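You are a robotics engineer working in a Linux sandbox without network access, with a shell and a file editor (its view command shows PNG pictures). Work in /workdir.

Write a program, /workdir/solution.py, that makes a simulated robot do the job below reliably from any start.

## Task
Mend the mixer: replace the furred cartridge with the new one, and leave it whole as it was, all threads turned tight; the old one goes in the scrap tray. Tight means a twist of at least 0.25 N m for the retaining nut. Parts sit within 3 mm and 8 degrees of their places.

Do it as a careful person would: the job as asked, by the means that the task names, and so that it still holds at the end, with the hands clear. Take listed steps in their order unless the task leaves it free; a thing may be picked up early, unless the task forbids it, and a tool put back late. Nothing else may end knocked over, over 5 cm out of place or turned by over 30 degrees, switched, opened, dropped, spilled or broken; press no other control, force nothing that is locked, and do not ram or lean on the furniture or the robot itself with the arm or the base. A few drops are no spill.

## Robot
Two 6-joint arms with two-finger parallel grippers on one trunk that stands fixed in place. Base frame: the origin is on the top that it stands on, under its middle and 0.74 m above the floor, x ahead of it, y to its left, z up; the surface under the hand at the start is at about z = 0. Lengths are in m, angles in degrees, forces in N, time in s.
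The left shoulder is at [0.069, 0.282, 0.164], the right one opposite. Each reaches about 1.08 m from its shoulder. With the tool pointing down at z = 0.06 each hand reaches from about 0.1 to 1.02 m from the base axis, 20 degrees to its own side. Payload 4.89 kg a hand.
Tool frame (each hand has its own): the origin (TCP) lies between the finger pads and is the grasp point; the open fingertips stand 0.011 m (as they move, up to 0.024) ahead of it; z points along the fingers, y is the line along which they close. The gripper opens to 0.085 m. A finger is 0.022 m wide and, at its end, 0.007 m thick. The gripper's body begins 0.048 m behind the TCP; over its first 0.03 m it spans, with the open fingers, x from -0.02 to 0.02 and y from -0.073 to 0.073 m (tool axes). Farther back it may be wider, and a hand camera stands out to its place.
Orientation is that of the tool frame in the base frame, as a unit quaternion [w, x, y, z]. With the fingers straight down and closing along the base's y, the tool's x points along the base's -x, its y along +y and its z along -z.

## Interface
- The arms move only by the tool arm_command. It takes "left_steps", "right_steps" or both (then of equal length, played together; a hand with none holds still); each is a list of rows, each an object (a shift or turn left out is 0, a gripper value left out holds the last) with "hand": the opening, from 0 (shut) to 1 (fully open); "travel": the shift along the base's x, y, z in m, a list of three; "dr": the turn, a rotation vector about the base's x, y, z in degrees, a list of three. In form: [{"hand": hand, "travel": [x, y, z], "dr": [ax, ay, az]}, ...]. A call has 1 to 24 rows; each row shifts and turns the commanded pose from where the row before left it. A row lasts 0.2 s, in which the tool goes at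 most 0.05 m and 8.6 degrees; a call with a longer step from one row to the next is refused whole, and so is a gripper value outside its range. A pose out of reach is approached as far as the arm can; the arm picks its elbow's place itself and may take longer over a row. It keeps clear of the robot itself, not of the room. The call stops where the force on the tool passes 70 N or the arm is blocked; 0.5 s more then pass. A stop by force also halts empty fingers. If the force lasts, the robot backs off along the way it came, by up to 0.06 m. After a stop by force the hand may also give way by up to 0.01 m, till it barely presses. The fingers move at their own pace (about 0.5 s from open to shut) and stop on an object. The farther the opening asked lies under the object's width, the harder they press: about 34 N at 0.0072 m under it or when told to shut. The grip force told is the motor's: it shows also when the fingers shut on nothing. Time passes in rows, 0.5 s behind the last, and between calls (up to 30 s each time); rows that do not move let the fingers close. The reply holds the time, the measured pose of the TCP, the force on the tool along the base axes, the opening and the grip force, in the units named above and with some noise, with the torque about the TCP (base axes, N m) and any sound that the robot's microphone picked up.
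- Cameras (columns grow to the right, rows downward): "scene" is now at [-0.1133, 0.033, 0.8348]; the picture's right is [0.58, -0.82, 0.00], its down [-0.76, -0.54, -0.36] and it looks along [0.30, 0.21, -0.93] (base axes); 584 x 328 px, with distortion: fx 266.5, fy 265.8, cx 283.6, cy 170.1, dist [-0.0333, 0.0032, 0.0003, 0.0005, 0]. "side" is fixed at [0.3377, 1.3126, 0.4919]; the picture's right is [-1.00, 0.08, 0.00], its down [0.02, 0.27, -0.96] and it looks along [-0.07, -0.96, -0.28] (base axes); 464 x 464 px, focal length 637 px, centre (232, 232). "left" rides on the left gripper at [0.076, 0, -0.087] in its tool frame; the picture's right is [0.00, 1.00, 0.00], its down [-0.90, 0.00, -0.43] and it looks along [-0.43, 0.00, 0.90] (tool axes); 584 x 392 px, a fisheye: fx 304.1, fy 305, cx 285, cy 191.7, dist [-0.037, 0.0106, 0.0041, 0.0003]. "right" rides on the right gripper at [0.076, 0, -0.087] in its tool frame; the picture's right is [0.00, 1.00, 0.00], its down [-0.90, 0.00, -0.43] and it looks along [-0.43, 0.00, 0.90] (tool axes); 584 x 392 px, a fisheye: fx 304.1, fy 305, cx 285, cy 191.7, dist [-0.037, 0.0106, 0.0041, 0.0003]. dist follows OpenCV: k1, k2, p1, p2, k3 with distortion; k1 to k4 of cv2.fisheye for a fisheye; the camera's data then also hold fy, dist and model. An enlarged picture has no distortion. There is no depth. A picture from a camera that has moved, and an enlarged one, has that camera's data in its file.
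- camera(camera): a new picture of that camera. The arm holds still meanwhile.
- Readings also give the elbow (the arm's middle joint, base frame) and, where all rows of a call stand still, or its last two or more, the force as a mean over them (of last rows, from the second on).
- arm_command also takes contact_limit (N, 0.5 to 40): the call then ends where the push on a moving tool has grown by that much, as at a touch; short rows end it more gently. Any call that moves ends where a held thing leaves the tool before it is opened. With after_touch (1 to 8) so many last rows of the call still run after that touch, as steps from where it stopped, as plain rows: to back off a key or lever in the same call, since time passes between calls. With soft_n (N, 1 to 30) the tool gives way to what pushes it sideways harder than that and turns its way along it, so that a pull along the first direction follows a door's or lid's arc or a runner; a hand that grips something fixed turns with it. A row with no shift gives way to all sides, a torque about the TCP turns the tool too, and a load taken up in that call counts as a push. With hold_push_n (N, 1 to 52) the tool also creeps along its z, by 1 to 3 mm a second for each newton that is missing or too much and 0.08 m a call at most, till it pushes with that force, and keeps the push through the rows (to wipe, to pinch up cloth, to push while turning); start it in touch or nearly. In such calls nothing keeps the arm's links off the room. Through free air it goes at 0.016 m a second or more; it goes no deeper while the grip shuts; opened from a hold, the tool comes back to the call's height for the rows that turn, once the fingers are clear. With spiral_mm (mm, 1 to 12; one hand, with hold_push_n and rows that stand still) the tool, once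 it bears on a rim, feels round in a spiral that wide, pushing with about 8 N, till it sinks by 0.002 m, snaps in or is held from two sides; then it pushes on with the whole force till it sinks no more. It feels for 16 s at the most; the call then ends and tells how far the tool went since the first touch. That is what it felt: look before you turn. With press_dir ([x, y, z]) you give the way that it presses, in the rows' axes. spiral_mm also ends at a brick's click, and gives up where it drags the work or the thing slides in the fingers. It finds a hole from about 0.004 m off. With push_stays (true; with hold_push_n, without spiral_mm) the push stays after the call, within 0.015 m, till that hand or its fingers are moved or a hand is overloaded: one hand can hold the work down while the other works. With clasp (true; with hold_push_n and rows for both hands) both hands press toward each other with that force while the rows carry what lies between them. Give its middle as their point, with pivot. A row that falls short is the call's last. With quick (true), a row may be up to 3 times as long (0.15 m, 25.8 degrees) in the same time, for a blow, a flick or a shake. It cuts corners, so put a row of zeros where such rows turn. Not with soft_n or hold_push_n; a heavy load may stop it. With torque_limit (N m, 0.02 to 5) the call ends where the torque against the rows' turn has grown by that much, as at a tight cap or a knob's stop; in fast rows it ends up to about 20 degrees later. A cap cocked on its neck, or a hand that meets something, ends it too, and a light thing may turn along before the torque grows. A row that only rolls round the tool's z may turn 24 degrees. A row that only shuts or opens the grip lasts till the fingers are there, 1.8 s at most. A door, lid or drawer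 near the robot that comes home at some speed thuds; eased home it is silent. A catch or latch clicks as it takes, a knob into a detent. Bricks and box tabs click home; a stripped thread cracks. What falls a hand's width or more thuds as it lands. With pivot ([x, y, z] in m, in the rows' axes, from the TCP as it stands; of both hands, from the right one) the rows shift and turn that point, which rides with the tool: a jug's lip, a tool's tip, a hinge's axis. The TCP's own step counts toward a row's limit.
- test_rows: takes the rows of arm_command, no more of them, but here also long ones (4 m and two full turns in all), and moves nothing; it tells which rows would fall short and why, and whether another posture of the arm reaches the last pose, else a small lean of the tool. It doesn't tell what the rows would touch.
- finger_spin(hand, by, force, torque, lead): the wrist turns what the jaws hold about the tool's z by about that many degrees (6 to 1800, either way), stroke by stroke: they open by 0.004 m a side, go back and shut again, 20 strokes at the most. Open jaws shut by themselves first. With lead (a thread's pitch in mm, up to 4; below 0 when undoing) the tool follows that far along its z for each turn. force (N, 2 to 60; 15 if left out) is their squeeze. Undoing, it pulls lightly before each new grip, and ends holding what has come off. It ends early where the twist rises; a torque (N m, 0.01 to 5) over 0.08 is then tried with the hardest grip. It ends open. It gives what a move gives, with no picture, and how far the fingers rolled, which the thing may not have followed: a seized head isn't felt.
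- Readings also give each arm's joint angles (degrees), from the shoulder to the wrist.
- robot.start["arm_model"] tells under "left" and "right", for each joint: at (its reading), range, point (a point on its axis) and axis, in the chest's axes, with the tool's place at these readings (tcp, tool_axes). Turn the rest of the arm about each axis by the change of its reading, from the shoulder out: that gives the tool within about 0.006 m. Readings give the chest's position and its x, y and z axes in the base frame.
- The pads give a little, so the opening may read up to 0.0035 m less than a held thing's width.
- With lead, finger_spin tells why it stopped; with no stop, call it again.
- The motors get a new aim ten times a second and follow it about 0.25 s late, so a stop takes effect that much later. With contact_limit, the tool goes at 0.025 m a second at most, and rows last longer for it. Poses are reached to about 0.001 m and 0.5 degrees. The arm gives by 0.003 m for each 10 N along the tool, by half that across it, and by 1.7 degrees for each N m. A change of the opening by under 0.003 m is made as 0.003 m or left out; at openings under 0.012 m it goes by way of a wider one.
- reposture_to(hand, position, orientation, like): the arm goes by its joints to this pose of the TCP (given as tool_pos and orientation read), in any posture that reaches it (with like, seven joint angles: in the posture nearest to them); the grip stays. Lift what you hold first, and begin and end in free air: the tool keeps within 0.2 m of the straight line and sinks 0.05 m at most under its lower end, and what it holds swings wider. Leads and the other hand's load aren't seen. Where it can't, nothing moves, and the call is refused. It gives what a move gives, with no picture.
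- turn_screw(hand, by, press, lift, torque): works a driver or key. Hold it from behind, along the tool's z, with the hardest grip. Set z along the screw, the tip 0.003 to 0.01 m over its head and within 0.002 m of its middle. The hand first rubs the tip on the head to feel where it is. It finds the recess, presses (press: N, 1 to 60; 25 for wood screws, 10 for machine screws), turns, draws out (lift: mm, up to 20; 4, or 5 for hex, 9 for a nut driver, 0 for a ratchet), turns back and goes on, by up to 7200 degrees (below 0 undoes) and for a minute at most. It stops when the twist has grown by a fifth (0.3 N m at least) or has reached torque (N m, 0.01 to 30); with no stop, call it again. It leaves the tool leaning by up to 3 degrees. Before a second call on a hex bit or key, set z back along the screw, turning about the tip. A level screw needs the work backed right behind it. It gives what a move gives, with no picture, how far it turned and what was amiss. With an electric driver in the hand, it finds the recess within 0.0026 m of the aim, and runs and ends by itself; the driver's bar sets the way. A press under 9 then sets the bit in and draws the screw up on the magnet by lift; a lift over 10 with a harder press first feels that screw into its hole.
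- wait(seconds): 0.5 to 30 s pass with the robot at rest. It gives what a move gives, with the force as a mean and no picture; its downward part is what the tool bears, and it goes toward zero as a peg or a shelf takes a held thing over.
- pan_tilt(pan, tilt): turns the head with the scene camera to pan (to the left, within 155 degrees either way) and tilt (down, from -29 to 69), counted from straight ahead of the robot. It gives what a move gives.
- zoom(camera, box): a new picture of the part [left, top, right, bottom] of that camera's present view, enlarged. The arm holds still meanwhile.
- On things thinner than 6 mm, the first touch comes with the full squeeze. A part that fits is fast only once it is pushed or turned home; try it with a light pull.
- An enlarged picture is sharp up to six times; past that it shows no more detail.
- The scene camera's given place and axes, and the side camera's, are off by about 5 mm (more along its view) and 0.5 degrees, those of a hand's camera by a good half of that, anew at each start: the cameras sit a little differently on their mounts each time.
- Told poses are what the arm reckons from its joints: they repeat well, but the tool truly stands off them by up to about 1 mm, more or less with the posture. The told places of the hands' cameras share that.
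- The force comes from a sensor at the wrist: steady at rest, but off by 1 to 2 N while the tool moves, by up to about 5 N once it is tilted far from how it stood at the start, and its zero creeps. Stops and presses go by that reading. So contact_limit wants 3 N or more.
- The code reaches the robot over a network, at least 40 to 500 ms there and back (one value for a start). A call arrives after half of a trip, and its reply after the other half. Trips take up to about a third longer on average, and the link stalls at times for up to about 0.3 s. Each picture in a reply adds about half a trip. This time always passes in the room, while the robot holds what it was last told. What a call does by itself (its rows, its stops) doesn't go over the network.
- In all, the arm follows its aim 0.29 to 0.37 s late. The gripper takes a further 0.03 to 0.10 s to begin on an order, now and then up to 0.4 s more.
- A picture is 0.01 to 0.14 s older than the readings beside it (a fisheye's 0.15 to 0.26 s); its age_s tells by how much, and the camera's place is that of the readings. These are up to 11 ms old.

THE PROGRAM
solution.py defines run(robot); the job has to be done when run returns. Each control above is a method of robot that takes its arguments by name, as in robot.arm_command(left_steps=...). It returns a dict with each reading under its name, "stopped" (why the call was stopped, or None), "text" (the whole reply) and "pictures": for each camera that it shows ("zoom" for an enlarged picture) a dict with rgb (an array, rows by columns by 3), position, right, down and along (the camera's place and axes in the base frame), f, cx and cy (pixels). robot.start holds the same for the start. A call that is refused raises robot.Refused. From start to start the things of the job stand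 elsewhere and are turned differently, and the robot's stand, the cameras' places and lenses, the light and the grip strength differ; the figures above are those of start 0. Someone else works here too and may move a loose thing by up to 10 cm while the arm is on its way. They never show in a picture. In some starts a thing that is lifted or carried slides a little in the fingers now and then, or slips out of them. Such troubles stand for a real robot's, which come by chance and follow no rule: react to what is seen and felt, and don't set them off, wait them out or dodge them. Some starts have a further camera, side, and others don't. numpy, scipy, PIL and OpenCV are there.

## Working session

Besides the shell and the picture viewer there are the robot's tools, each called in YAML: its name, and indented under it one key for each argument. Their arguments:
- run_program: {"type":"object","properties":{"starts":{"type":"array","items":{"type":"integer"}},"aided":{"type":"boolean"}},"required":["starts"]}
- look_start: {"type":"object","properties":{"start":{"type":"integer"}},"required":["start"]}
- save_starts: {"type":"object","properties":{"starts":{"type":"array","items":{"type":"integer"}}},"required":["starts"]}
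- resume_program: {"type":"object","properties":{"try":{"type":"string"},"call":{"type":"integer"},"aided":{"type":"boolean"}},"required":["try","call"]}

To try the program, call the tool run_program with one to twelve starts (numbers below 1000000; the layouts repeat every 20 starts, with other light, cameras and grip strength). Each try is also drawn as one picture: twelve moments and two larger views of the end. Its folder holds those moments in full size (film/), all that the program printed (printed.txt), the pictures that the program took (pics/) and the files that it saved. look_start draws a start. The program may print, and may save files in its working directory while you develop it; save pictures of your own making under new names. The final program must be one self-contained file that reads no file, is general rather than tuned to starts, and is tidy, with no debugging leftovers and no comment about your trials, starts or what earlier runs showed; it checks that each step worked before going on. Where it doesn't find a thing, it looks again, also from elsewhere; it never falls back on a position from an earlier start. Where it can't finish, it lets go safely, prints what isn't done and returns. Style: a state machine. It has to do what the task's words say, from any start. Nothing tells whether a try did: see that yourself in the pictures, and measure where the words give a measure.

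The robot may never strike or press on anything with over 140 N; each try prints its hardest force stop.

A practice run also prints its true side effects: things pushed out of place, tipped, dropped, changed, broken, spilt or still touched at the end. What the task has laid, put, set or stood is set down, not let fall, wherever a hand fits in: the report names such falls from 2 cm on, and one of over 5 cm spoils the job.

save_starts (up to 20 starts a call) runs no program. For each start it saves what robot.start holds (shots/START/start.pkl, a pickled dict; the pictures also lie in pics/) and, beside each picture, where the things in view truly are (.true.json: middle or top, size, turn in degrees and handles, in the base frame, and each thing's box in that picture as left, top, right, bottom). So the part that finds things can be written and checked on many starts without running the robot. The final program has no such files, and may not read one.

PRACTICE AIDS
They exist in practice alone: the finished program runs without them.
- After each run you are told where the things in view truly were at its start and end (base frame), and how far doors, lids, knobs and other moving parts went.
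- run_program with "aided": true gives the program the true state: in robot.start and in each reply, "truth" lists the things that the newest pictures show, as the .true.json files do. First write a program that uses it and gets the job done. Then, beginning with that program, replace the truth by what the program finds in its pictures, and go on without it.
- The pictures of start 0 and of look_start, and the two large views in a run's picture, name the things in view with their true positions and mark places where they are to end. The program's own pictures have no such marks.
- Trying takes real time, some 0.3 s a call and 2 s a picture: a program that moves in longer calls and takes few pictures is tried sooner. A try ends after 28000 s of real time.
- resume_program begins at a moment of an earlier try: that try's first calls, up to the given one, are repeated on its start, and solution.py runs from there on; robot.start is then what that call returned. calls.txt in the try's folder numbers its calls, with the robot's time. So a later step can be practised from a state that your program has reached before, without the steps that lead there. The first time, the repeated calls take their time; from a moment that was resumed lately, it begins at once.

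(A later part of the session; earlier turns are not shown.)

```bash
cd /workdir && cat src/c_vision.py
```

```text
# ----------------------------------------------------------------------------- seeing

class View:
    """An enlarged picture with the pose of its camera and the solids that stand in its way."""

    def __init__(self, picture, pose, blinds=()):
        self.rgb = cv2.GaussianBlur(picture["rgb"].astype(np.float32), (0, 0), 0.8)
        self.f, self.centre = picture["f"], np.array([picture["cx"], picture["cy"]])
        self.pose, self.blinds = pose, list(blinds)

    def pixels(self, points, pose=None):
        local = apply(inv(self.pose if pose is None else pose), points)
        return self.f * local[..., :2] / np.maximum(local[..., 2:], MM) + self.centre

    def shows(self, pixels):
        return np.all((pixels > 2) & (pixels < np.array(self.rgb.shape[1::-1]) - 3), axis=-1)

    def colours(self, pixels):
        flat = pixels.reshape(-1, 2).astype(np.float32)
        padded = np.pad(flat, ((0, -len(flat) % 1024), (0, 0))).reshape(-1, 1024, 2)
        found = cv2.remap(self.rgb, padded, None, cv2.INTER_LINEAR, borderMode=cv2.BORDER_REPLICATE)
        return found.reshape(-1, 3)[:len(flat)].reshape(pixels.shape[:-1] + (3,))

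    def scale(self, point):
        """Pixels to the metre at that point."""
        return self.f / apply(inv(self.pose), point)[2]


def camera_pose(picture):
    axes = np.array([picture["right"], picture["down"], picture["along"]]).T
    return frame(picture["position"], rotation=Rotation.from_matrix(axes).as_matrix())


def drawn(view, pose, edges):
    """Pixels, outward normals and tangents of the edges in the picture."""
    pixels = view.pixels(apply(pose, edges[:, :3]))
    along = view.pixels(apply(pose, edges[:, :3] + 0.1 * MM * edges[:, 6:9])) - pixels
    along /= norm(along, axis=1, keepdims=True) + 1e-12
    normals = along[:, ::-1] * [1, -1]
    out = view.pixels(apply(pose, edges[:, :3] + 0.1 * MM * edges[:, 3:6])) - pixels
    return pixels, normals * np.where(np.sum(normals * out, 1) < 0, -1, 1)[:, None], along


def contrast(step, tint):
    """How strong an edge is whose inner side has that much more colour than its outer side."""
    return np.where(np.any(tint, -1), np.sum(step * tint, -1), norm(step, axis=-1) / np.sqrt(3))


def match(view, pose, edges, reach):
    """For each edge point the best edge of the picture within reach: pixel, normal, weight."""
    pixels, normals, along = drawn(view, pose, edges)
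    far = max(3.0, reach * view.scale(apply(pose, edges[:, :3].mean(0))))
    offsets = np.arange(-np.ceil(far) - 1, np.ceil(far) + 1.1, 0.5)
    strips = (pixels[:, None, None] + offsets[:, None, None] * normals[:, None, None]
              + np.arange(-2, 3)[:, None] * along[:, None, None])
    profile = view.colours(strips).mean(2)
    strength = contrast(profile[:, :-4] - profile[:, 4:], edges[:, None, 9:12])
    before, here, after, offsets = strength[:, :-2], strength[:, 1:-1], strength[:, 2:], offsets[3:-3]
    peaks = (here >= before) & (here > after) & (here > 3)
    best = np.arange(len(edges)), np.argmax(peaks * here * np.exp(-(offsets / far) ** 2), 1)
    bend = np.minimum(before[best] - 2 * here[best] + after[best], -1e-6)
    shift = peaks[best] * (offsets[best[1]] + 0.25 * (before[best] - after[best]) / bend)
    return pixels + shift[:, None] * normals, normals, peaks[best] * np.minimum(here[best] / 12, 1)


def fit(views, shape, pose, spread, reach, mount_spread=(1e-6,) * 6):
    """Lays the shape's edges on those of the pictures.

    spread tells how far the pose may be off along and about its own axes (mm, degrees), and
    mount_spread the same for the camera.  Returns the pose, the share of the edges that was
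    found, and the change to the camera's pose.
    """
    sigma, x = np.concatenate([spread, mount_spread]), np.zeros(12)
    cameras = [view.pose for view in views]
    reaches = [reach * 0.6 ** k for k in range(12) if reach * 0.6 ** k > 0.8 * MM] + [0.8 * MM, 0.6 * MM]
    for reach in reaches:
        now, found = pose @ nudge(x), []
        for view, camera in zip(views, cameras):
            view.pose = camera @ nudge(x[6:])
            edges = shape.visible(view, now)
            if len(edges) < 12:
                return now, 0.0, np.eye(4)
            found.append((view, camera, edges[:, :3], view.scale(apply(now, edges[:, :3].mean(0))),
                          *match(view, now, edges, reach)))

        def misses(x):
            return np.concatenate([
                np.sum((view.pixels(apply(pose @ nudge(x), points), camera @ nudge(x[6:])) - pixels) * normals, 1) / scale
                for view, camera, points, scale, pixels, normals, _ in found])

        strengths = np.concatenate([f[-1] for f in found])
        miss = misses(x)
        slopes = np.stack([(misses(x + 0.01 * unit) - miss) / 0.01 for unit in np.eye(12)], 1)
        for _ in range(4):
            weights = strengths / (1 + (miss / (0.35 * reach)) ** 2) ** 2 * 20 * len(views) / len(miss) / (0.1 * MM) ** 2
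            step = -np.linalg.solve(slopes.T @ (weights[:, None] * slopes) + np.diag(sigma ** -2),
                                    slopes.T @ (weights * miss) + x / sigma ** 2)
            x, miss = x + step, miss + slopes @ step
    close = max(0.35 * MM, 0.7 / min(f[3] for f in found))
    return pose @ nudge(x), float(np.mean((strengths > 0) & (np.abs(miss) < close))), nudge(x[6:])


def best(fits):
    """The pose and the quality of the best of these fits."""
    return max(fits, key=lambda found: found[1])[:2]


def slope_field(view, tint, blur):
    """For each pixel the direction in which the tint grows; for ANY, that of the strongest change, its angle doubled."""
    smooth = cv2.GaussianBlur(view.rgb, (0, 0), blur)
    slope = (cv2.Sobel(smooth, -1, 1, 0) + 1j * cv2.Sobel(smooth, -1, 0, 1)) * blur / 8
    if np.any(tint):
        slope = slope @ np.float32(tint)
        return slope / np.sqrt(np.abs(slope) ** 2 + 2.0 ** 2)
    return np.sum(slope ** 2, -1) / (np.sum(np.abs(slope) ** 2, -1) + 3 * 2.0 ** 2)


def search(view, shape, poses, half, step=1.5 * MM, tile=0.04):
    """Tries the shape at all level shifts of these poses, up to half either way; gives the best poses, best first."""
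    blur = max(1.0, 0.6 * step * view.scale(poses[0][:3, 3]))
    tiles = int(np.ceil(half / tile))
    grid = np.arange(-half / tiles, half / tiles + step / 2, step)
    shifts = corners(grid, grid, (0,))
    local = (shifts @ view.pose[:3, :3]).astype(np.float32)
    middles = (np.arange(tiles) * 2 + 1) * half / tiles - half
    size, fields, found = np.array(view.rgb.shape[1::-1]), {}, []
    for pose in [frame(middle) @ pose for middle in corners(middles, middles, (0,)) for pose in poses]:
        edges = shape.visible(view, pose, whole=True)
        normals = drawn(view, pose, edges)[1] @ [1, 1j]
        points = apply(inv(view.pose) @ pose, edges[:, :3]).astype(np.float32) + local[:, None]
        pixels = np.rint(view.f * points[..., :2] / points[..., 2:] + view.centre).astype(int)
        pixels = np.clip(pixels, 0, size - 1)
        score = np.zeros(len(shifts))
        for tint in map(tuple, np.unique(edges[:, 9:], axis=0)):
            if tint not in fields:
                fields[tint] = slope_field(view, tint, blur)
            these = np.all(edges[:, 9:] == tint, 1)
            wanted = -normals[these] if np.any(tint) else normals[these] ** 2
            score += np.real(fields[tint][pixels[:, these, 1], pixels[:, these, 0]] @ np.conj(wanted))
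        found.append((score.max() / len(edges), frame(shifts[np.argmax(score)]) @ pose))
    return sorted(found, key=lambda f: -f[0])


def find(view, shape, poses, half, spread):
    """The pose of a thing that stands like one of the poses, shifted by up to half, and how well it fits."""
    return best(fit([view], shape, pose, spread, 0.002) for _, pose in search(view, shape, poses, half)[:4])


def locate(views, part, places, solids):
    """The pose of a part that lies near one of the places, in whatever attitude, and how well it fits."""
    swivel = 8 if part is LEVER else 0.01
    shifted, tilted, found = (6, 6, 6, 0.01, 0.01, swivel), (6, 6, 6, 8, 8, swivel), []
    poses = [part.resting(attitude, place) for attitude in part.rests for place in places]
    for view in views:
        ranked = [pose for _, pose in search(view, part.shape, poses, 0.04, 2.5 * MM)]
        best_of_each_lean = {round(lean_of(pose)): pose for pose in reversed(ranked)}
        for pose in ranked[:5] + list(best_of_each_lean.values()):
            for spread in (shifted, tilted):
                found.append(fit(views, part.shape, fit([view], part.shape, pose, spread, 0.003)[0], spread, 0.004))
    found += [fit(views, part.shape, f[0], tilted, 0.0015) for f in sorted(found, key=lambda f: -f[1])[:8]]
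    return best((pose, quality + 0.05 * (abs(pose[2, 2]) > 0.9999) - sunk(views[0], part.shape, pose, solids))
                for pose, quality, _ in found)


def sunk(view, shape, pose, solids):
    """Whether a shape at that pose would reach well into the solids or the table."""
    points = apply(pose, np.vstack(shape.edges(apply(inv(pose), view.pose[:3, 3]) / MM))[:, :3] * MM)
    around = points + corners((-MM, MM), (-MM, MM), (0,))[:, None]
    return np.mean(np.any([solid(around).all(0) for solid in solids] + [points[:, 2] < -0.003], 0)) > 0.03


def find_lug(view, pose):
    """The new cartridge's pose turned to where its pale lug shows, or None."""
    bulk = placed([tube(0.0178, 0, 0.0305), tube(0.013, 0, 0.0505), tube(0.008, 0, 0.069)], pose) + view.blinds
    yaws = np.arange(0, 360, 3)
    points = np.array([apply(pose @ frame(yaw=yaw), (0.0195, 0, 0.0255)) for yaw in yaws])
    pale = np.where(hidden(points, view.pose[:3, 3], bulk), np.nan, view.colours(view.pixels(points)) @ (1, 0, 0))
    lug = np.mean([np.roll(pale, k) for k in range(-2, 3)], 0)
    beside = np.fmax(np.roll(pale, 7), np.roll(pale, -7))
    score = np.nan_to_num(lug - beside)
    return pose @ frame(yaw=yaws[np.argmax(score)]) if score.max() > 25 else None


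class Map:
    """The table from above, as a picture shows it at one height, sorted by colour."""
    CELL = 0.004

    def __init__(self, view, height, x=(0.04, 0.76), y=(-0.46, 0.62)):
        self.points = np.stack(np.meshgrid(np.arange(*x, self.CELL), np.arange(*y, self.CELL), height, indexing="ij"), -1)[:, :, 0]
        self.xy, self.eye, pixels = self.points[..., :2], view.pose[:3, 3], view.pixels(self.points)
        self.seen, self.light = view.shows(pixels), np.log(view.colours(pixels) + 8)
        hue = self.light[..., [0, 2]] - self.light[..., [1]]
        warm = self.seen & (hue[..., 0] > 0.05) & (hue[..., 0] < 0.5) & (hue[..., 1] < -0.15)
        red, blue = np.moveaxis(hue - (np.median(hue[warm], axis=0) if warm.sum() > 200 else (0.2, -0.33)), -1, 0)
        self.wood = self.seen & (np.abs(red) < 0.13) & (blue > -0.3) & (blue < 0.14)
        self.blue = self.seen & (blue - red > 0.6) & (blue > 0.35)
        self.red = self.seen & (red > 0.4) & (blue > 0.05)
        self.green = self.seen & (red < -0.3) & (blue < 0.4)

    def rectangle(self, mask, length, width):
        """The pose of the rectangle that the mask fills best while leaving its surround clear, and its score."""
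        cells = int(np.hypot(length, width) / 2 / self.CELL) + 5
        grid = np.stack(np.meshgrid(*[np.arange(-cells, cells + 1) * self.CELL] * 2, indexing="ij"), -1)
        best = None, -1.0
        for yaw in range(0, 180, 4):
            beyond = np.max(np.abs(grid @ frame(yaw=yaw)[:2, :2]) - (length / 2, width / 2), -1)
            inner, surround = beyond < 0, (beyond > 0.002) & (beyond < 0.016)
            kernel = inner / inner.sum() - surround / surround.sum()
            score = cv2.filter2D(mask.astype(np.float32), -1, kernel.astype(np.float32), borderType=cv2.BORDER_REPLICATE)
            at = np.unravel_index(np.argmax(score), score.shape)
            if score[at] > best[1]:
                best = frame([*self.xy[at], 0], yaw), float(score[at])
        return best

    def distance_from(self, mask):
        return cv2.distanceTransform(np.pad(~mask, 1).astype(np.uint8), cv2.DIST_L2, 5)[1:-1, 1:-1] * self.CELL

    def clearance(self):
        """How far each cell is from anything but bare table."""
        return self.distance_from(cv2.medianBlur(self.wood.astype(np.uint8), 3) == 0)

    def changes(self, before, solids):
        """The places that look most unlike they did before, but for what the solids hide."""
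        change = self.light - before.light
        changed = self.seen & before.seen & (norm(change - np.median(change, axis=(0, 1)), axis=-1) > 0.3)
        changed[changed] = ~hidden(self.points[changed], self.eye, solids)
        weight, places = cv2.GaussianBlur(changed.astype(np.float32), (0, 0), 2.5), []
        while weight.max() > 0.15 and len(places) < 10:
            places.append(self.xy[np.unravel_index(np.argmax(weight), weight.shape)])
            weight[norm(self.xy - places[-1], axis=-1) < 0.04] = 0
        return places


class Prism(namedtuple("Prism", "pose x0 x1 half rounding top")):
    """Something that stands in the way: a rectangle with a rounded border, from the table up to top."""

    def distance(self, points):
        x, y, _ = np.moveaxis(apply(inv(self.pose), points), -1, 0)
        return np.hypot(x - np.clip(x, self.x0, self.x1), np.maximum(np.abs(y) - self.half, 0)) - self.rounding

    def tops(self, points, margin):
        return np.where(self.distance(points) < margin, self.top, 0)


class Skyline:
    """The big things at the back of the table, each taken to rise like the leaning leaflet."""
    SLOPE, TOP = 2.75, 0.28

    def __init__(self, table, unknown):
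        big = cv2.morphologyEx(unknown.astype(np.uint8), cv2.MORPH_OPEN, np.ones((19, 19), np.uint8)) > 0
        self.heights = big * np.minimum(self.SLOPE * Map.CELL * np.cumsum(big, 0), self.TOP)
        self.corner, self.room = table.xy[0, 0], table.distance_from(big)

    def cells(self, points):
        cells = np.rint((points[..., :2] - self.corner) / Map.CELL).astype(int)
        return tuple(np.moveaxis(np.clip(cells, 0, np.array(self.room.shape) - 1), -1, 0))

    def distance(self, points):
        return self.room[self.cells(points)]

    def tops(self, points, margin):
        around = corners((-margin, 0, margin), (-margin, 0, margin), (0,))
        return self.heights[self.cells(points + around[:, None])].max(0)


def shortfall(points, things, margin, gap=0.0):
    """How much higher the points have to be to keep that gap over the table and over all things within the margin."""
    return np.max(np.max([np.zeros(len(points))] + [thing.tops(points, margin) for thing in things], 0) + gap - points[:, 2])
```

```bash
cd /workdir && cat src/d_arm.py src/e_bench.py src/dev.py
```

```text
# ----------------------------------------------------------------------------- moving

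class Trouble(Exception):
    """A step did not work out."""


class Moved(Trouble):
    """The mixer or a tray is not where it was."""


class Cramped(Trouble):
    """The hand has no room or reach for it."""


# A pose that the tool might take, with how awkward that is, the opening there and the grasp if it is one.
Option = namedtuple("Option", "cost pose opening grasp")


def row(shift=(0, 0, 0), turn=(0, 0, 0)):
    return {"travel": [float(v) for v in shift], "dr": [float(v) for v in turn]}


def zoom(robot, camera, lens, pixels):
    size = np.array(lens["rgb"].shape[1::-1])
    low = np.clip(pixels.min(0), 0, size - 40)
    high = np.clip(pixels.max(0), low + 40, size)
    return robot.zoom(camera=camera, box=[float(v) for v in (*low, *high)])["pictures"]["zoom"]


def hand_points(opening):
    """Points on the fingers, their links, the gripper's body, the camera and the stem, in the tool's frame."""
    half, across = opening / 2, np.linspace(-1, 1, 3)
    return np.vstack([corners(0.011 * across, (-half - 0.008, -half, half, half + 0.008), (FINGERTIP, 0)),
                      corners(0.018 * across, (-half - 0.035, -half - 0.02, half + 0.02, half + 0.035), (-0.012,)),
                      corners(0.022 * across, np.linspace(-0.075, 0.075, 7), (-0.045,)),
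                      corners((0.055, 0.08, 0.105), 0.03 * across, (-0.062,)),
                      corners(0.04 * across, 0.04 * across, (-0.078, -0.13, -0.19))])


class Arm:
    """One arm, with the part that it holds (load), how it took it (grasp) and the part's pose in the tool (held)."""
    STROKE = 0.085                                           # the gripper's widest opening
    STIFFNESS = 3300.0                                       # N to the metre along the tool
    WRIST_BACK, WRIST_IN, WRIST_SIDE = 0.242, 0.1, 0.133     # from the TCP to the forearm's end

    def __init__(self, robot, side):
        self.robot, self.side, self.outward = robot, side, 1 if side == "left" else -1
        self.reading, self.sounds = robot.start, []
        self.load = self.grasp = self.held = None
        self.base = np.array(robot.start["arm_model"][side]["point"][0][:2])
        self.shoulder = np.r_[self.base, robot.start["chest position"][2]]
        self.lens = robot.start["pictures"][side]
        self.mount = self.told_mount = inv(self.pose) @ camera_pose(self.lens)

    @property
    def pose(self):
        w, x, y, z = self.reading[self.side + "_orientation"]
        return frame(self.reading[self.side + "_tool_pos"], rotation=Rotation.from_quat([x, y, z, w]).as_matrix())

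    @property
    def height(self):
        return self.reading[self.side + "_tool_pos"][2]

    @property
    def push(self):
        """The upward force on the tool."""
        return self.reading[self.side + "_force"][2]

    @property
    def twist(self):
        return self.reading[self.side + "_moment"][2]

    @property
    def opening(self):
        return self.reading[self.side + "_gripper_width"]

    # ---- geometry

    def heading(self, pose):
        """The yaw of the arm's plane with the tool at that pose."""
        x, y = backed(pose, self.WRIST_BACK)[:2, 3] - self.base
        return np.degrees(np.arctan2(y, x) + self.outward * np.arcsin(min(1.0, self.WRIST_SIDE / np.hypot(x, y))))

    def wrist(self, pose):
        """A frame at the tool's root: x leads to the next joint, y from there to the forearm's end."""
        across = frame(yaw=self.heading(pose))[:3, 1]
        inward = np.cross(across, pose[:3, 2])
        axes = np.array([inward / norm(inward), self.outward * across, (0, 0, 1)]).T
        return frame(backed(pose, self.WRIST_BACK)[:3, 3], rotation=axes)

    def roll(self, pose):
        """How far the last joint is from the middle of its range."""
        inward = self.wrist(pose)[:3, 0]
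        return np.degrees(np.arctan2(inward @ pose[:3, 1], inward @ pose[:3, 0]))

    def hull(self, pose, opening):
        """Points on the hand, on its load and under the wrist."""
        load = apply(self.held, self.load.outline) if self.load else np.empty((0, 3))
        return np.vstack([apply(pose, hand_points(opening)), apply(pose, load),
                          apply(self.wrist(pose), corners((0.06, 0.1, 0.14), (0, 0.06, 0.12, 0.18), (-0.042,)))])

    def spans(self, pose):
        """Whether the pose is within the lengths of the links and the range of the last joint."""
        wrist = self.wrist(pose)
        return (norm(apply(wrist, (self.WRIST_IN, self.WRIST_SIDE, 0)) - self.shoulder) < 0.795
                and norm(wrist[:2, 3] - self.base) > 0.21 and abs(self.roll(pose)) < 165)

    def reaches(self, *goals):
        """Whether the arm can go through the goals."""
        rows = self.rows(goals, pace=0.1, swing=45)
        return "fall short" not in self.robot.test_rows(**{self.side + "_steps": rows})["text"]

    def way(self, start, goal, pace=0.048, swing=8.3):
        """Poses a row apart from start to goal, turning the way that the last joint can."""
        ends = []
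        for pose in (start, goal):
            about = self.heading(pose) + 180 + self.roll(pose)
            yaw = about + wrapped(yaw_of(pose) - about)
            ends.append(np.r_[pose[:3, 3], rotation_between(downward((0, 0, 0), yaw), pose), yaw])
        change = ends[1] - ends[0]
        count = int(np.ceil(max(norm(change[:3]) / pace, (norm(change[3:6]) + abs(change[6])) / swing, 1e-6)))
        return [frame(at[:3]) @ turned(at[3:6]) @ downward((0, 0, 0), at[6]) for at in np.linspace(*ends, count + 1)]

    def rows(self, goals, pace=0.048, swing=8.3):
        poses = [self.pose]
        for goal in goals:
            poses += self.way(poses[-1], goal, pace, swing)[1:]
        return [row(b[:3, 3] - a[:3, 3], rotation_between(a, b)) for a, b in zip(poses, poses[1:])]

    # ---- motion

    def play(self, rows, **options):
        """Plays the rows; tells whether a touch or a twist has ended them."""
        for first in range(0, len(rows), 24):
            self.reading = self.robot.arm_command(**{self.side + "_steps": rows[first:first + 24]}, **options)
            text, stopped = self.reading["text"], self.reading["stopped"]
            self.sounds += [line for line in text.splitlines() if line.startswith("heard: ")]
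            if self.load and (self.opening < self.grasp.width - 3 * MM or "left the tool" in (stopped or "")):
                name = self.load.name
                self.release()
                raise Trouble(f"the {name} has slipped from the fingers")
            if "out of reach" in text:
                raise Trouble(f"the {self.side} arm fell short")
            if stopped:
                return True
        return False

    def move(self, *goals, opening=None, rest=0):
        """Goes through free air."""
        rows = self.rows(goals) + [{}] * rest
        if opening is not None:
            rows[0] = dict(rows[0], hand=self.share(opening))
        if self.play(rows):
            raise Trouble(f"the {self.side} arm was stopped: {self.reading['stopped']}")

    def rise_to(self, height):
        if self.height < height:
            self.move(raised(self.pose, height - self.height))

    def feel(self, goal, limit, pace):
        """Goes toward the goal till it touches something; tells whether it did."""
        return self.play(self.rows([goal], pace), contact_limit=limit)

    def shift(self, height):
        """Goes up or down a little, whatever holds it, and settles."""
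        self.play([row((0, 0, height / 2))] * 2 + [{}] * 2)

    def spin(self, angle, lead=0.0, pace=24, **options):
        """Turns about the upright, rising by lead for each turn; tells whether a twist has ended it."""
        count = int(np.ceil(max(abs(angle) / pace, 1e-6)))
        return self.play([row((0, 0, lead * angle / 360 / count), (0, 0, angle / count))] * count + [{}], **options)

    # ---- fingers

    def share(self, opening):
        return float(np.clip(opening / self.STROKE, 0, 1))

    def grip(self, opening):
        self.play([{"hand": self.share(opening)}])

    def close(self, part, grasp):
        self.grip(grasp.width - part.squeeze)
        if abs(self.opening - grasp.width) > 2.5 * MM:
            self.release()
            raise Trouble(f"the fingers have missed the {part.name}")
        self.load, self.grasp, self.held = part, grasp, inv(grasp.pose)

    def release(self):
        self.load = None
        self.grip(self.opening + LEEWAY)

    # ---- camera

    def look(self, points, blinds=()):
        """An enlarged picture of those points from the hand's camera."""
        local = apply(inv(self.pose @ self.mount), points)
        aside = np.maximum(norm(local[:, :2], axis=1, keepdims=True), 1e-9)
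        pixels = self.lens["f"] * np.arctan2(aside, local[:, 2:]) * local[:, :2] / aside
        picture = zoom(self.robot, self.side, self.lens, pixels + (self.lens["cx"], self.lens["cy"]))
        tool = frame(self.pose[:3, 3], rotation=(camera_pose(picture) @ inv(self.told_mount))[:3, :3])
        half = self.opening / 2
        fingers = [block(-0.0125, 0.0125, y, y + 0.012, -0.03, 0.026) for y in (half + 0.0003, -half - 0.0123)]
        links = [block(-0.022, 0.022, y, y + 0.04, -0.08, -0.005) for y in (half + 0.0003, -half - 0.0403)]
        return View(picture, tool @ self.mount, [*blinds, *placed(fingers + links, tool)])


# ----------------------------------------------------------------------------- the table

TRAY_FLOOR, TRAY_RIM, PLATE_TOP, STEM_TOP = 0.004, 0.03, 0.0138, 0.168
PLATE_BOX = corners((-0.08, 0.12), (-0.085, 0.085), (PLATE_TOP,))
CLUTTER = Prism(frame(), 0, 0, 0, 2, 0.05)      # whatever may lie on the table unseen


class Bench:
    """What is known of the table: the mixer with the parts on it, the trays, and the places of the loose parts."""

    def __init__(self):
        self.mounted, self.places, self.strays = [OLD, RING, NUT, DOME, LEVER], {}, []
        self.mixer = self.scrap = self.spares = self.table = self.skyline = None

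    def survey(self, view):
        """Finds the mixer and the trays in a picture from the head; tells whether it did."""
        table = Map(view, 0.012)
        plate, blue = table.rectangle(0.5 * table.blue + 0.5 * (table.seen & ~table.wood), 0.18, 0.15)
        mixer, quality = best(fit([view], PLATE, plate @ frame(yaw=yaw) @ frame((-0.02, 0, 0)), (10, 10, 15, 0.1, 0.1, 5), 0.008)
                              for yaw in (0, 180))
        scrap, red = table.rectangle(table.red, 0.13, 0.12)
        spares, green = table.rectangle(table.green, 0.13, 0.12)
        LOG('survey', np.array([blue, quality, red, green]).round(2), mixer[:2, 3], round(yaw_of(mixer)))  # dev
        if min(blue, quality, red, green) < 0.4:
            return False
        if not self.places:
            self.places[NEW] = frame([*spares[:2, 3], TRAY_FLOOR], 180)
        self.table, self.mixer, self.scrap, self.spares = table, level(mixer, 0), scrap, spares
        known = [Prism(pose, -half, half, half, 0, 0).distance(table.points) < 0.03
                 for pose, half in ((plate, 0.09), (scrap, 0.065), (spares, 0.065))]
        self.skyline = Skyline(table, ~table.wood & ~np.any(known, 0) & (table.xy[..., 0] > mixer[0, 3]))
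        return True

    def seat(self, part):
        return self.mixer @ frame((0, 0, part.seat))

    def poses(self):
        return [(part, self.seat(part)) for part in self.mounted] + list(self.places.items())

    def on_seat(self, part, pose):
        """Whether the part is surely where it belongs; a seated new cartridge hides its lug."""
        off = inv(self.seat(part)) @ pose
        return (norm(off[:2, 3]) < 0.004 and -0.003 < off[2, 3] < part.play and lean_of(off) < 8
                and part is not NEW and (part is not LEVER or abs(yaw_of(off)) < 10))

    def in_scrap(self, part, pose):
        middle = apply(inv(self.scrap) @ pose, part.middle)
        return np.abs(middle[:2]).max() < 0.048 and middle[2] < 0.045

    def prisms(self):
        things = [Prism(self.mixer, -0.07, 0.11, 0.075, 0, PLATE_TOP),      # plate
                  Prism(self.mixer, -0.029, 0.029, 0.029, 0.006, 0.033),    # bolts
                  Prism(self.mixer, 0, 0.105, 0, 0.018, 0.113),             # spout
                  Prism(self.mixer, 0, 0, 0, 0.027, 0.115),                 # body
                  Prism(self.mixer, 0, 0, 0, 0.021, 0.127)]                 # neck
        for tray, top in ((self.scrap, TRAY_RIM), (self.spares, 0.012)):
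            things += [Prism(tray @ frame(yaw=yaw), 0.058, 0.065, 0.065, 0, top) for yaw in (0, 90, 180, 270)]
        return things + self.strays + [prism for part, pose in self.poses() for prism in part.prisms(pose)]

    def obstacles(self):
        return [] if self.table is None else [self.skyline, *self.prisms()]

    def solids(self):
        """What may hide a part: the mixer, and the other parts on it and around it."""
        return placed(BODY, self.mixer) + [solid for part, pose in self.poses() for solid in placed(part.shape.solids, pose)]

    def way_out(self, point):
        """The level shift that takes a part at that point farthest from what stands around it."""
        things = [self.skyline] + [thing for thing in self.prisms() if thing.top > point[2] - 0.008]
        ways = np.array([0.05 * frame(yaw=yaw)[:3, 0] for yaw in range(0, 360, 20)])
        room = sum(np.min([thing.distance(point + share * ways) for thing in things], 0) for share in (0.3, 0.6, 1))
        return ways[np.argmax(room)]

    def spots(self, part):
        """Places to put the part down, each with its cost: in the scrap tray, or on the bare table beyond the mixer."""
        if part is OLD:
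            return [(10 * norm(shift), apply(self.scrap, shift) + (0, 0, TRAY_FLOOR))
                    for shift in corners((-0.02, 0, 0.02), (-0.02, 0, 0.02), (0,))]
        points, room = self.table.points[::4, ::4] * (1, 1, 0), self.table.clearance()[::4, ::4]
        for thing in self.prisms():
            room = np.minimum(room, thing.distance(points) + (0.01 if thing.top < 0.015 else -0.015))
        room = room - norm(part.outline[:, :2] - part.middle[:2], axis=1).max()
        cost = (norm(points - self.mixer[:3, 3], axis=-1) - 6 * np.minimum(room, 0.03) - 2 * np.minimum(room, 0.06)
                + 4 * np.maximum(0.12 - self.skyline.distance(points), 0) + 2 * np.maximum(-0.1 - points[..., 1], 0))
        free = (room > 0.005) & (points[..., 0] > self.mixer[0, 3] + 0.03) & (points[..., 1] < 0.25)
        return list(zip(cost[free], points[free]))



# ======================================================================= development only
import pickle, traceback, time as _time
np.set_printoptions(precision=4, suppress=True, linewidth=170)
_LOG = []
_F = open('trace.txt', 'w')
_print = print
def print(*a):
    _print(*a); _print('#', *a, file=_F, flush=True)
def LOG(*a): _print('#', *a, file=_F, flush=True)
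def TAG(view, tag, **k):
    view.meta.update(tag=tag, **k)
    with open('views.pkl', 'wb') as f: pickle.dump(_LOG, f)
_vinit = View.__init__
def _vi(self, picture, pose, blinds=()):
    _vinit(self, picture, pose, blinds)
    self.meta = dict(n=picture.get('n'), f=picture['f'], cx=picture['cx'], cy=picture['cy'], cam=pose, truth=picture.get('truth'), reading=_Proxy.last)
    _LOG.append(self.meta)
View.__init__ = _vi
class _Proxy:
    last = None
    def __init__(s, r):
        s._r = r; s.start = r.start; s.Refused = r.Refused; s.n = 0; s.seen = {}
    def __getattr__(s, name):
        def call(**k):
            r = globals()['INJECT'](s._r, k) if name == 'arm_command' and 'INJECT' in globals() else getattr(s._r, name)(**k); s.n += 1
            side = 'left' if 'left_steps' in k else 'right'
            rows = k.get(side + '_steps')
            d = f'{s.n:4d} {name[:7]}'
            if rows:
                hands = [round(x['hand'] * 85, 1) for x in rows if 'hand' in x]
                d += f" {side[0]} n={len(rows)} d={(np.sum([x.get('travel', [0, 0, 0]) for x in rows], 0) * 1000).round(1)} r={np.sum([x.get('dr', [0, 0, 0]) for x in rows], 0).round(1)} {hands or ''}"
            d += ' ' + ' '.join(f'{a}={np.round(b, 2) if not isinstance(b, str) else b}' for a, b in k.items() if not a.endswith('steps'))
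            if 'time' in r:
                _Proxy.last = {a: b for a, b in r.items() if a not in ('text', 'pictures', 'truth')}
                d += f" -> t={r['time']} p={r[side + '_tool_pos']} j6={r[side + '_joint angles'][-1]} F={r[side + '_force']} M={r[side + '_moment']} w={r[side + '_gripper_width']} g={r[side + '_gripper_force']}"
            if r.get('stopped'): d += f"\n        STOP {r['stopped']}"
            for ln in r.get('text', '').split('\n'):
                if ln and ln != 'taken' and not ln.startswith(('time:', 'left_', 'right_', 'chest', 'head pan', 'left joints', 'right joints')) and 'times; it has' not in ln and ln != r.get('stopped'): d += '\n        >> ' + ln[:200]
            for p in (r.get('pictures') or {}).values(): p['n'] = s.n; p['truth'] = r.get('truth')
            for t in r.get('truth') or []:
                c = t.get('centre')
                if c is None or 'switch' in t['name']: continue
                key = (tuple(c), t.get('yaw'), t.get('tilt'))
                if s.seen.get(t['name']) != key: d += f"\n        true {t['name']} {c} yaw {t.get('yaw')} tilt {t.get('tilt')}"
                s.seen[t['name']] = key
            _print(d, file=_F, flush=True)
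            return r
        return call
_run = run
def run(robot):
    p = _Proxy(robot)
    try: _run(p)
    except Exception:
        LOG(traceback.format_exc()[-700:]); print(traceback.format_exc().strip().split('\n')[-1])
        for c in ('right', 'scene'): p.camera(camera=c)
    with open('views.pkl', 'wb') as f: pickle.dump(_LOG, f)
```

```bash
cd /workdir && sed -n 1,320p src/f_job.py
```

```text
# ----------------------------------------------------------------------------- the job

OVER_MIXER = 0.235          # the height from which the hand looks at the mixer
STANDOFF = 0.065            # how far back from a grasp it looks at a part
PITCH, NUT_TURN = 0.0015, 1090
TIGHT = 0.4                 # N m
ATTEMPTS = 8                # troubles with one part before the job is given up
AWAY, NEAR = 140, 10        # bearings of the left hand from its shoulder
MEETING = frame((0.40, 0.15, 0.42), 70) @ turned((0, 90, 0))    # where a part changes hands


class Job:
    """The state machine.  The right hand does the work; the left helps to turn a fallen part upright."""

    def __init__(self, robot):
        self.robot, self.left, self.right, self.bench = robot, Arm(robot, "left"), Arm(robot, "right"), Bench()
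        self.steps = ([(part, "off") for part in (LEVER, DOME, NUT, RING, OLD)]
                      + [(part, "on") for part in (NEW, RING, NUT, DOME, LEVER)])
        self.parked = self.surveyed = self.calibrated = False
        self.pan, self.head_error = 0, np.eye(4)
        self.troubles, self.nut_open, self.lost_at, self.found = Counter(), 0, None, None

    @property
    def part(self):
        return self.steps[0][0] if self.steps else OLD

    @property
    def dismantling(self):
        return self.steps[0][1] == "off"

    # ---- ways

    def travel(self, arm, goal, opening=None, rest=0):
        """Goes to the goal in an arch over what stands in the way."""
        things, arch = [CLUTTER, *self.bench.obstacles()], []
        poses = arm.way(arm.pose, goal, pace=0.01)
        for k, pose in enumerate(poses):
            points = np.vstack([arm.hull(pose, arm.opening), arm.hull(pose, opening or arm.opening)])
            lift = max(0.0, shortfall(points, things, 0.022, 0.012))
            while len(arch) > 1 and ((arch[-1][1] - arch[-2][1]) * (k - arch[-1][0])
                                     <= (lift - arch[-1][1]) * (arch[-1][0] - arch[-2][0])):
                arch.pop()
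            arch.append((k, lift))
        arm.move(*[raised(poses[k], lift) for k, lift in arch if lift > 0], goal, opening=opening, rest=rest)

    def swing_left(self, bearing):
        """Brings the left hand round its shoulder, high above the table."""
        left = self.left
        x, y = left.pose[:2, 3] - left.base
        poses = [downward([*left.base + 0.5 * frame(yaw=yaw)[:2, 0], 0.45], 0)
                 for yaw in np.linspace(np.degrees(np.arctan2(y, x)), bearing, 6)]
        poses = [downward(pose[:3, 3], left.heading(pose) + 180) for pose in poses]
        self.travel(left, poses[0])
        left.move(*poses[1:])

    def choose(self, arm, options, purpose):
        """The cheapest of these options that leaves the hand room and is in reach."""
        things = self.bench.obstacles()
        options = sorted((option for option in options if option.pose[2, 2] < -0.75), key=lambda option: option.cost)
        roomy = (option for margin in (0.008, 0.004, 0.001) for option in options
                 if arm.spans(option.pose) and shortfall(arm.hull(option.pose, option.opening), things, margin) < 0)
        for option in islice(roomy, 25):
            if arm.reaches(backed(option.pose, STANDOFF), option.pose):
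                return option
            LOG('  unreachable', option.pose[:3, 3], round(yaw_of(option.pose)))  # dev
        raise Cramped(f"the hand finds no way to {purpose}")

    def choose_grasp(self, part, pose, grasps):
        options = []
        for grasp in grasps:
            turns = range(-180, 180, 15) if part is not LEVER else (0, 15, -15, 30, -30, 180) if grasp is part.grasp else (0,)
            for turn in turns:
                goal = pose @ frame(yaw=turn) @ grasp.pose
                awkward = abs(turn) / 400 if grasp is part.grasp else 2 + goal[2, 2] + abs(wrapped(yaw_of(goal) - 180)) / 900
                options.append(Option(grasp.cost + awkward, goal, grasp.width + LEEWAY, grasp))
        return self.choose(self.right, options, f"take the {part.name}")

    def choose_spot(self, arm):
        """The pose in which to put down what the arm holds."""
        part, spots, options = arm.load, self.bench.spots(arm.load), []
        for attitude in attitudes((0, 90, -90) if part is OLD else (0,), 360):
            for yaw in range(0, 360, 45):
                goal = part.resting(frame(yaw=yaw) @ attitude, (0, 0, 0.005)) @ inv(arm.held)
                options += [Option(cost + abs(wrapped(yaw_of(goal) - 180)) / 400, frame(place) @ goal, arm.opening + LEEWAY, None)
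                            for cost, place in spots]
        return raised(self.choose(arm, options, f"put the {part.name} down").pose @ arm.held, -0.005)

    # ---- looks

    def overview(self):
        """A picture of the whole table from the head."""
        self.travel(self.right, downward((0.45, 0, 0.42), 180))
        self.robot.pan_tilt(pan=self.pan, tilt=62)
        lens = self.robot.camera(camera="scene")["pictures"]["scene"]
        table = View(lens, camera_pose(lens)).pixels(corners((0.05, 0.75), (-0.44, 0.58), (0,)))
        picture = zoom(self.robot, "scene", lens, table)
        return View(picture, self.head_error @ camera_pose(picture))

    def see_mixer(self, turn=0.0):
        """Goes over the mixer and takes its pose anew."""
        arm, bench = self.right, self.bench
        for reach in (0.018, 0.006):
            self.travel(arm, bench.mixer @ downward((0, 0, OVER_MIXER), turn), None if arm.load else arm.STROKE, rest=2)
            load = placed([tube(arm.load.radius + 0.002, -0.002, arm.load.height)], arm.pose @ arm.held) if arm.load else []
            view = arm.look(apply(bench.mixer, np.vstack([PLATE_BOX, (0, 0, STEM_TOP)])), load)
            pose, quality = best(fit([view], PLATE, bench.mixer, (8, 8, 0.3, 0.01, 0.01, 4), far) for far in (0.005, reach))
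            TAG(view, 'mixer', pose=pose); d = inv(bench.mixer) @ pose; LOG('  mixer', round(quality, 2), (d[:3, 3] * 1000).round(2), round(yaw_of(d), 2))  # dev
            if quality < 0.6:
                break
            shift = norm((pose - bench.mixer)[:2, 3])
            bench.mixer = raised(pose, bench.mixer[2, 3] - pose[2, 3])
            if shift < 0.004:
                return
        raise Moved("the mixer is not where it was")

    def see_seated(self, part):
        """How far the topmost part of the mixer stands over its seat."""
        self.see_mixer()
        seat = self.bench.seat(part)
        self.bench.mounted.remove(part)
        view = self.right.look(apply(seat, grown(part.box, 0.012)), self.bench.solids())
        pose, quality = best(fit([view], part.shape, raised(seat, rise), (0.3, 0.3, 3, 0.5, 0.5, part.swivel), 0.003)
                             for rise in (0, part.play))
        TAG(view, 'seated ' + part.name, pose=pose, seat=seat); d = inv(seat) @ pose; LOG('  seated', round(quality, 2), (d[:3, 3] * 1000).round(2), rotation_between(np.eye(4), d).round(1))  # dev
        if quality < 0.4:
            raise Trouble(f"the {part.name} is not seen on the mixer")
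        self.bench.mounted.append(part)
        return pose[2, 3] - seat[2, 3]

    def see_held(self):
        """Takes the pose of the part in the right hand anew; tells whether it could."""
        arm = self.right
        part = arm.load
        shape = LUGGED if part is NEW and arm.grasp is NEW.grasp else part.shape
        view = arm.look(apply(arm.pose @ arm.held, grown(part.box, 0.012)))
        tool = view.pose @ inv(arm.mount)
        pose, quality, _ = fit([view], shape, tool @ arm.held, (2, 2, 2, 2, 2, part.swivel), 0.002)
        if quality < 0.85:
            starts = [tool @ nudge((x, 0, z, 0, pitch, 0)) @ arm.held for x in (-5, 0, 5) for z in (-8, -3, 3, 8) for pitch in (-10, 0, 10)]
            pose, quality = best(fit([view], shape, start, (3, 3, 3, 4, 4, part.swivel), 0.004) for start in [pose, *starts])
        TAG(view, 'held ' + part.name, pose=pose, guess=tool @ arm.held); d = inv(tool @ arm.held) @ pose; LOG('  held', round(quality, 2), (d[:3, 3] * 1000).round(2), rotation_between(np.eye(4), d).round(1))  # dev
        if quality > 0.5:
            arm.held = inv(tool) @ pose
        return quality > 0.5

    def look_down_on(self, part, pose, margin):
        """A picture of a standing part from where the hand would set out to take it."""
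        arm = self.right
        goal = self.choose_grasp(part, pose, [part.grasp, *part.pinches]).pose
        self.bench.places[part] = pose
        self.travel(arm, backed(goal, STANDOFF), arm.STROKE, rest=2)
        del self.bench.places[part]
        return arm.look(apply(pose, grown(part.outline, margin + 0.01)))

    def see_standing(self, part, pose):
        """The pose of a loose part that was left at about that pose."""
        half = 0.06 if part is NEW else 0.02
        view = self.look_down_on(part, pose, half)
        turns = range(0, 360, 10) if part is LEVER else (0, 30, 60) if part.swivel > 1 else (0,)
        pose, quality = find(view, part.shape, [pose @ frame(yaw=turn) for turn in turns], half, (2, 2, 0.01, 0.01, 0.01, 2 * part.swivel))
        TAG(view, 'loose ' + part.name, pose=pose); LOG('  loose', round(quality, 2), (pose[:3, 3] * 1000).round(1), round(yaw_of(pose), 1))  # dev
        if quality < 0.55:
            raise Trouble(f"the {part.name} is not where it was")
        return pose

    def see_lug(self, pose):
        """The pose of the standing new cartridge, turned to its lug."""
        spread = (2, 2, 0.01, 0.01, 0.01, 6)
        for turn in (0, 120, -120):
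            view = self.look_down_on(NEW, frame(pose[:3, 3], yaw_of(self.right.pose) + turn), 0.015)
            lugged = find_lug(view, fit([view], NEW.shape, pose, spread, 0.003)[0])
            TAG(view, 'lug', pose=lugged)  # dev
            if lugged is not None:
                lugged, quality, _ = fit([view], LUGGED, lugged, spread, 0.0015)
                LOG('  lug', round(quality, 2), (lugged[:3, 3] * 1000).round(1), round(yaw_of(lugged), 1))  # dev
                if quality > 0.6:
                    return lugged
        raise Trouble("the lug of the new cartridge does not show")

    def see_lost(self, part, place, floors):
        """Looks at a place from two sides; gives the part's likeliest pose there and how well it fits."""
        arm, solids, views = self.right, self.bench.solids(), []
        middle = np.r_[place, floors[0] + 0.015]
        poses = [(back + abs(pitch) / 300 + abs(yaw - 180) / 3000, frame(middle, yaw) @ turned((0, pitch, 0)) @ downward((0, 0, back), 0))
                 for yaw in range(0, 360, 30) for pitch in (0, 20, -20) for back in (0.1, 0.14, 0.2)]
        for _ in range(2):
            eyes = [view.pose[:3, 3] - middle for view in views]
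            options = []
            for cost, pose in poses:
                eye = (pose @ arm.mount)[:3, 3]
                if all(np.dot(eye - middle, other) < 0.87 * norm(eye - middle) * norm(other) for other in eyes):
                    blind = hidden(middle + corners((-0.02, 0.02), (-0.02, 0.02), (0,)), eye, solids).mean()
                    options.append(Option(cost + blind, pose, arm.STROKE, None))
            self.travel(arm, self.choose(arm, options, "look there").pose, arm.STROKE, rest=2)
            reach = (-0.05 - part.extent, 0.05 + part.extent)
            views.append(arm.look(middle + corners(reach, reach, (0, 0.02)), solids))
            TAG(views[-1], 'lost ' + part.name, place=place, floors=floors, mixer=self.bench.mixer, mounted=[p.name for p in self.bench.mounted], places={p.name: q for p, q in self.bench.places.items()})  # dev
        pose, quality = locate(views, part, [np.r_[place, floor] for floor in floors], solids)
        LOG('  lost', place.round(3), round(floors[0], 3), round(quality, 2), (apply(pose, part.middle) * 1000).round(), 'lean', round(lean_of(pose)), 'yaw', round(yaw_of(pose)))  # dev
        mistaken = any(norm(apply(pose, part.middle) - apply(at, other.middle)) < 0.015 for other, at in self.bench.places.items())
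        return pose, 0.0 if mistaken else quality

    def see_scrap(self):
        """Goes over the scrap tray and takes its pose anew."""
        arm, bench = self.right, self.bench
        self.travel(arm, downward(bench.scrap[:3, 3] + (0.03, 0, 0.2), 180), rest=2)
        view = arm.look(apply(bench.scrap, corners((-0.15, 0.15), (-0.15, 0.15), (0,))))
        TAG(view, 'scrap')  # dev
        table = Map(view, TRAY_RIM)
        tray, score = table.rectangle(table.red, 0.13, 0.12)
        LOG('  scrap', round(score, 2), tray[:2, 3], bench.scrap[:2, 3])  # dev
        if score < 0.6:
            raise Moved("the scrap tray is not where it was")
        bench.scrap = tray

    # ---- handwork

    def take(self, arm, part, grasp, goal):
        self.travel(arm, backed(goal, 0.045), grasp.width + LEEWAY)
        if arm.feel(goal, 8, 0.005):
            if norm((arm.pose - goal)[:3, 3]) > 0.003:
                arm.move(backed(goal, 0.045))
                raise Trouble(f"the fingers met something on their way to the {part.name}")
            arm.shift(0.004)
        arm.close(part, grasp)

    def lift(self, height):
        """Lifts the held part with care; lets it go if it is caught."""
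        arm = self.right
        if arm.feel(raised(arm.pose, height), 8, 0.002):
            arm.shift(min(arm.push, 0) / arm.STIFFNESS)
            arm.release()
            raise Trouble(f"the {self.part.name} is stuck")

    def pull(self):
        """Draws a push fit off, harder each time, and rocks it a little."""
        arm, start = self.right, self.right.height
        there, back = (row(turn=arm.pose[:3, 0] * rock) for rock in (0.8, -0.8))
        for lift in (0.003, 0.0015, 0.001, 0.001, 0.001, 0.001, 0.001, 0.001):
            arm.shift(lift)
            LOG('  pull', arm.push, round((arm.height - start) * 1000, 1), arm.sounds[-1:])  # dev
            if arm.push < -20:
                arm.play([there, {}, back, back, {}, there, {}, {}])
                LOG('  rock', arm.push, round((arm.height - start) * 1000, 1), arm.sounds[-1:])  # dev
            if arm.push > -4 and arm.height > start + 0.0015:
                return
        arm.shift(arm.push / arm.STIFFNESS)
        raise Trouble(f"the {arm.load.name} does not come off")

    def press_home(self, part):
        """Presses a push fit down with the fingertips till it snaps."""
        arm = self.right
        top = self.bench.seat(part) @ downward((0, 0, part.height + FINGERTIP), 0)
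        self.travel(arm, raised(top, 0.012), 0.031 if part is DOME else 0.013)
        arm.sounds.clear()
        if not arm.feel(raised(top, -0.008), 5, 0.002):
            raise Trouble(f"the fingers do not meet the {part.name}")
        LOG('  touch', round((arm.height - top[2, 3]) * 1000, 1), arm.push)  # dev
        for _ in range(10):
            arm.shift(-0.003)
            if arm.push > 48 or any("snap" in sound for sound in arm.sounds):
                break
        LOG('  pressed', arm.sounds, arm.push, round((arm.height - top[2, 3]) * 1000, 1))  # dev
        arm.shift(0.004 + max(arm.push, 0) / arm.STIFFNESS)

    def take_nut(self, roll):
        """Takes the nut anew, square on its axis, with the last joint at roll."""
        arm, again = self.right, self.right.load is NUT
        if again:
            arm.release()
        arm.spin(roll - arm.roll(arm.pose))
        rise = PITCH * np.clip(self.nut_open, 0, NUT_TURN) / 360
        goal = self.bench.seat(NUT) @ frame((0, 0, rise), yaw_of(arm.pose) - yaw_of(self.bench.mixer)) @ NUT.grasp.pose
        if again:
            arm.move(goal, rest=1)
            arm.close(NUT, NUT.grasp)
        else:
            self.take(arm, NUT, NUT.grasp, goal)

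    def turn_nut(self, angle, pace=24, **options):
        """Turns the held nut along its thread; tells whether it has got stiff."""
        arm, start = self.right, self.right.roll(self.right.pose)
        stiff = arm.spin(angle, PITCH, pace, **options)
        self.nut_open += arm.roll(arm.pose) - start
        return stiff

    def unscrew(self):
        arm = self.right
        self.take_nut(-150)
        for stroke in range(8):
            if self.nut_open > NUT_TURN - 200:
                arm.shift(0.0025)
                if arm.push > -4:
                    self.nut_open = NUT_TURN
                    return
                arm.shift(-0.0025)
            if stroke:
                self.take_nut(-150)
            else:
                self.turn_nut(24, 8)
            self.turn_nut(138 - arm.roll(arm.pose))
        raise Trouble("the nut does not come off")

    def screw(self):
        arm = self.right
        for _ in range(7):
            self.take_nut(138)
            brisk = np.clip(self.nut_open - 60, 0, 288)
            stiff = brisk > 0 and self.turn_nut(-brisk, torque_limit=0.25)
            if not stiff and brisk < 280:
                stiff = self.turn_nut(brisk - 288, 6, torque_limit=0.2)
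            LOG('  screwed', round(self.nut_open), stiff, arm.twist, arm.push)  # dev
            for _ in range(12 * stiff):
                arm.play([row(turn=(0, 0, -2)), {}, {}])
                if abs(arm.twist) > TIGHT:
                    LOG('  tight', arm.twist)  # dev
                    return arm.release()
        raise Trouble("the nut does not get tight")

    # ---- states: each returns the next
```

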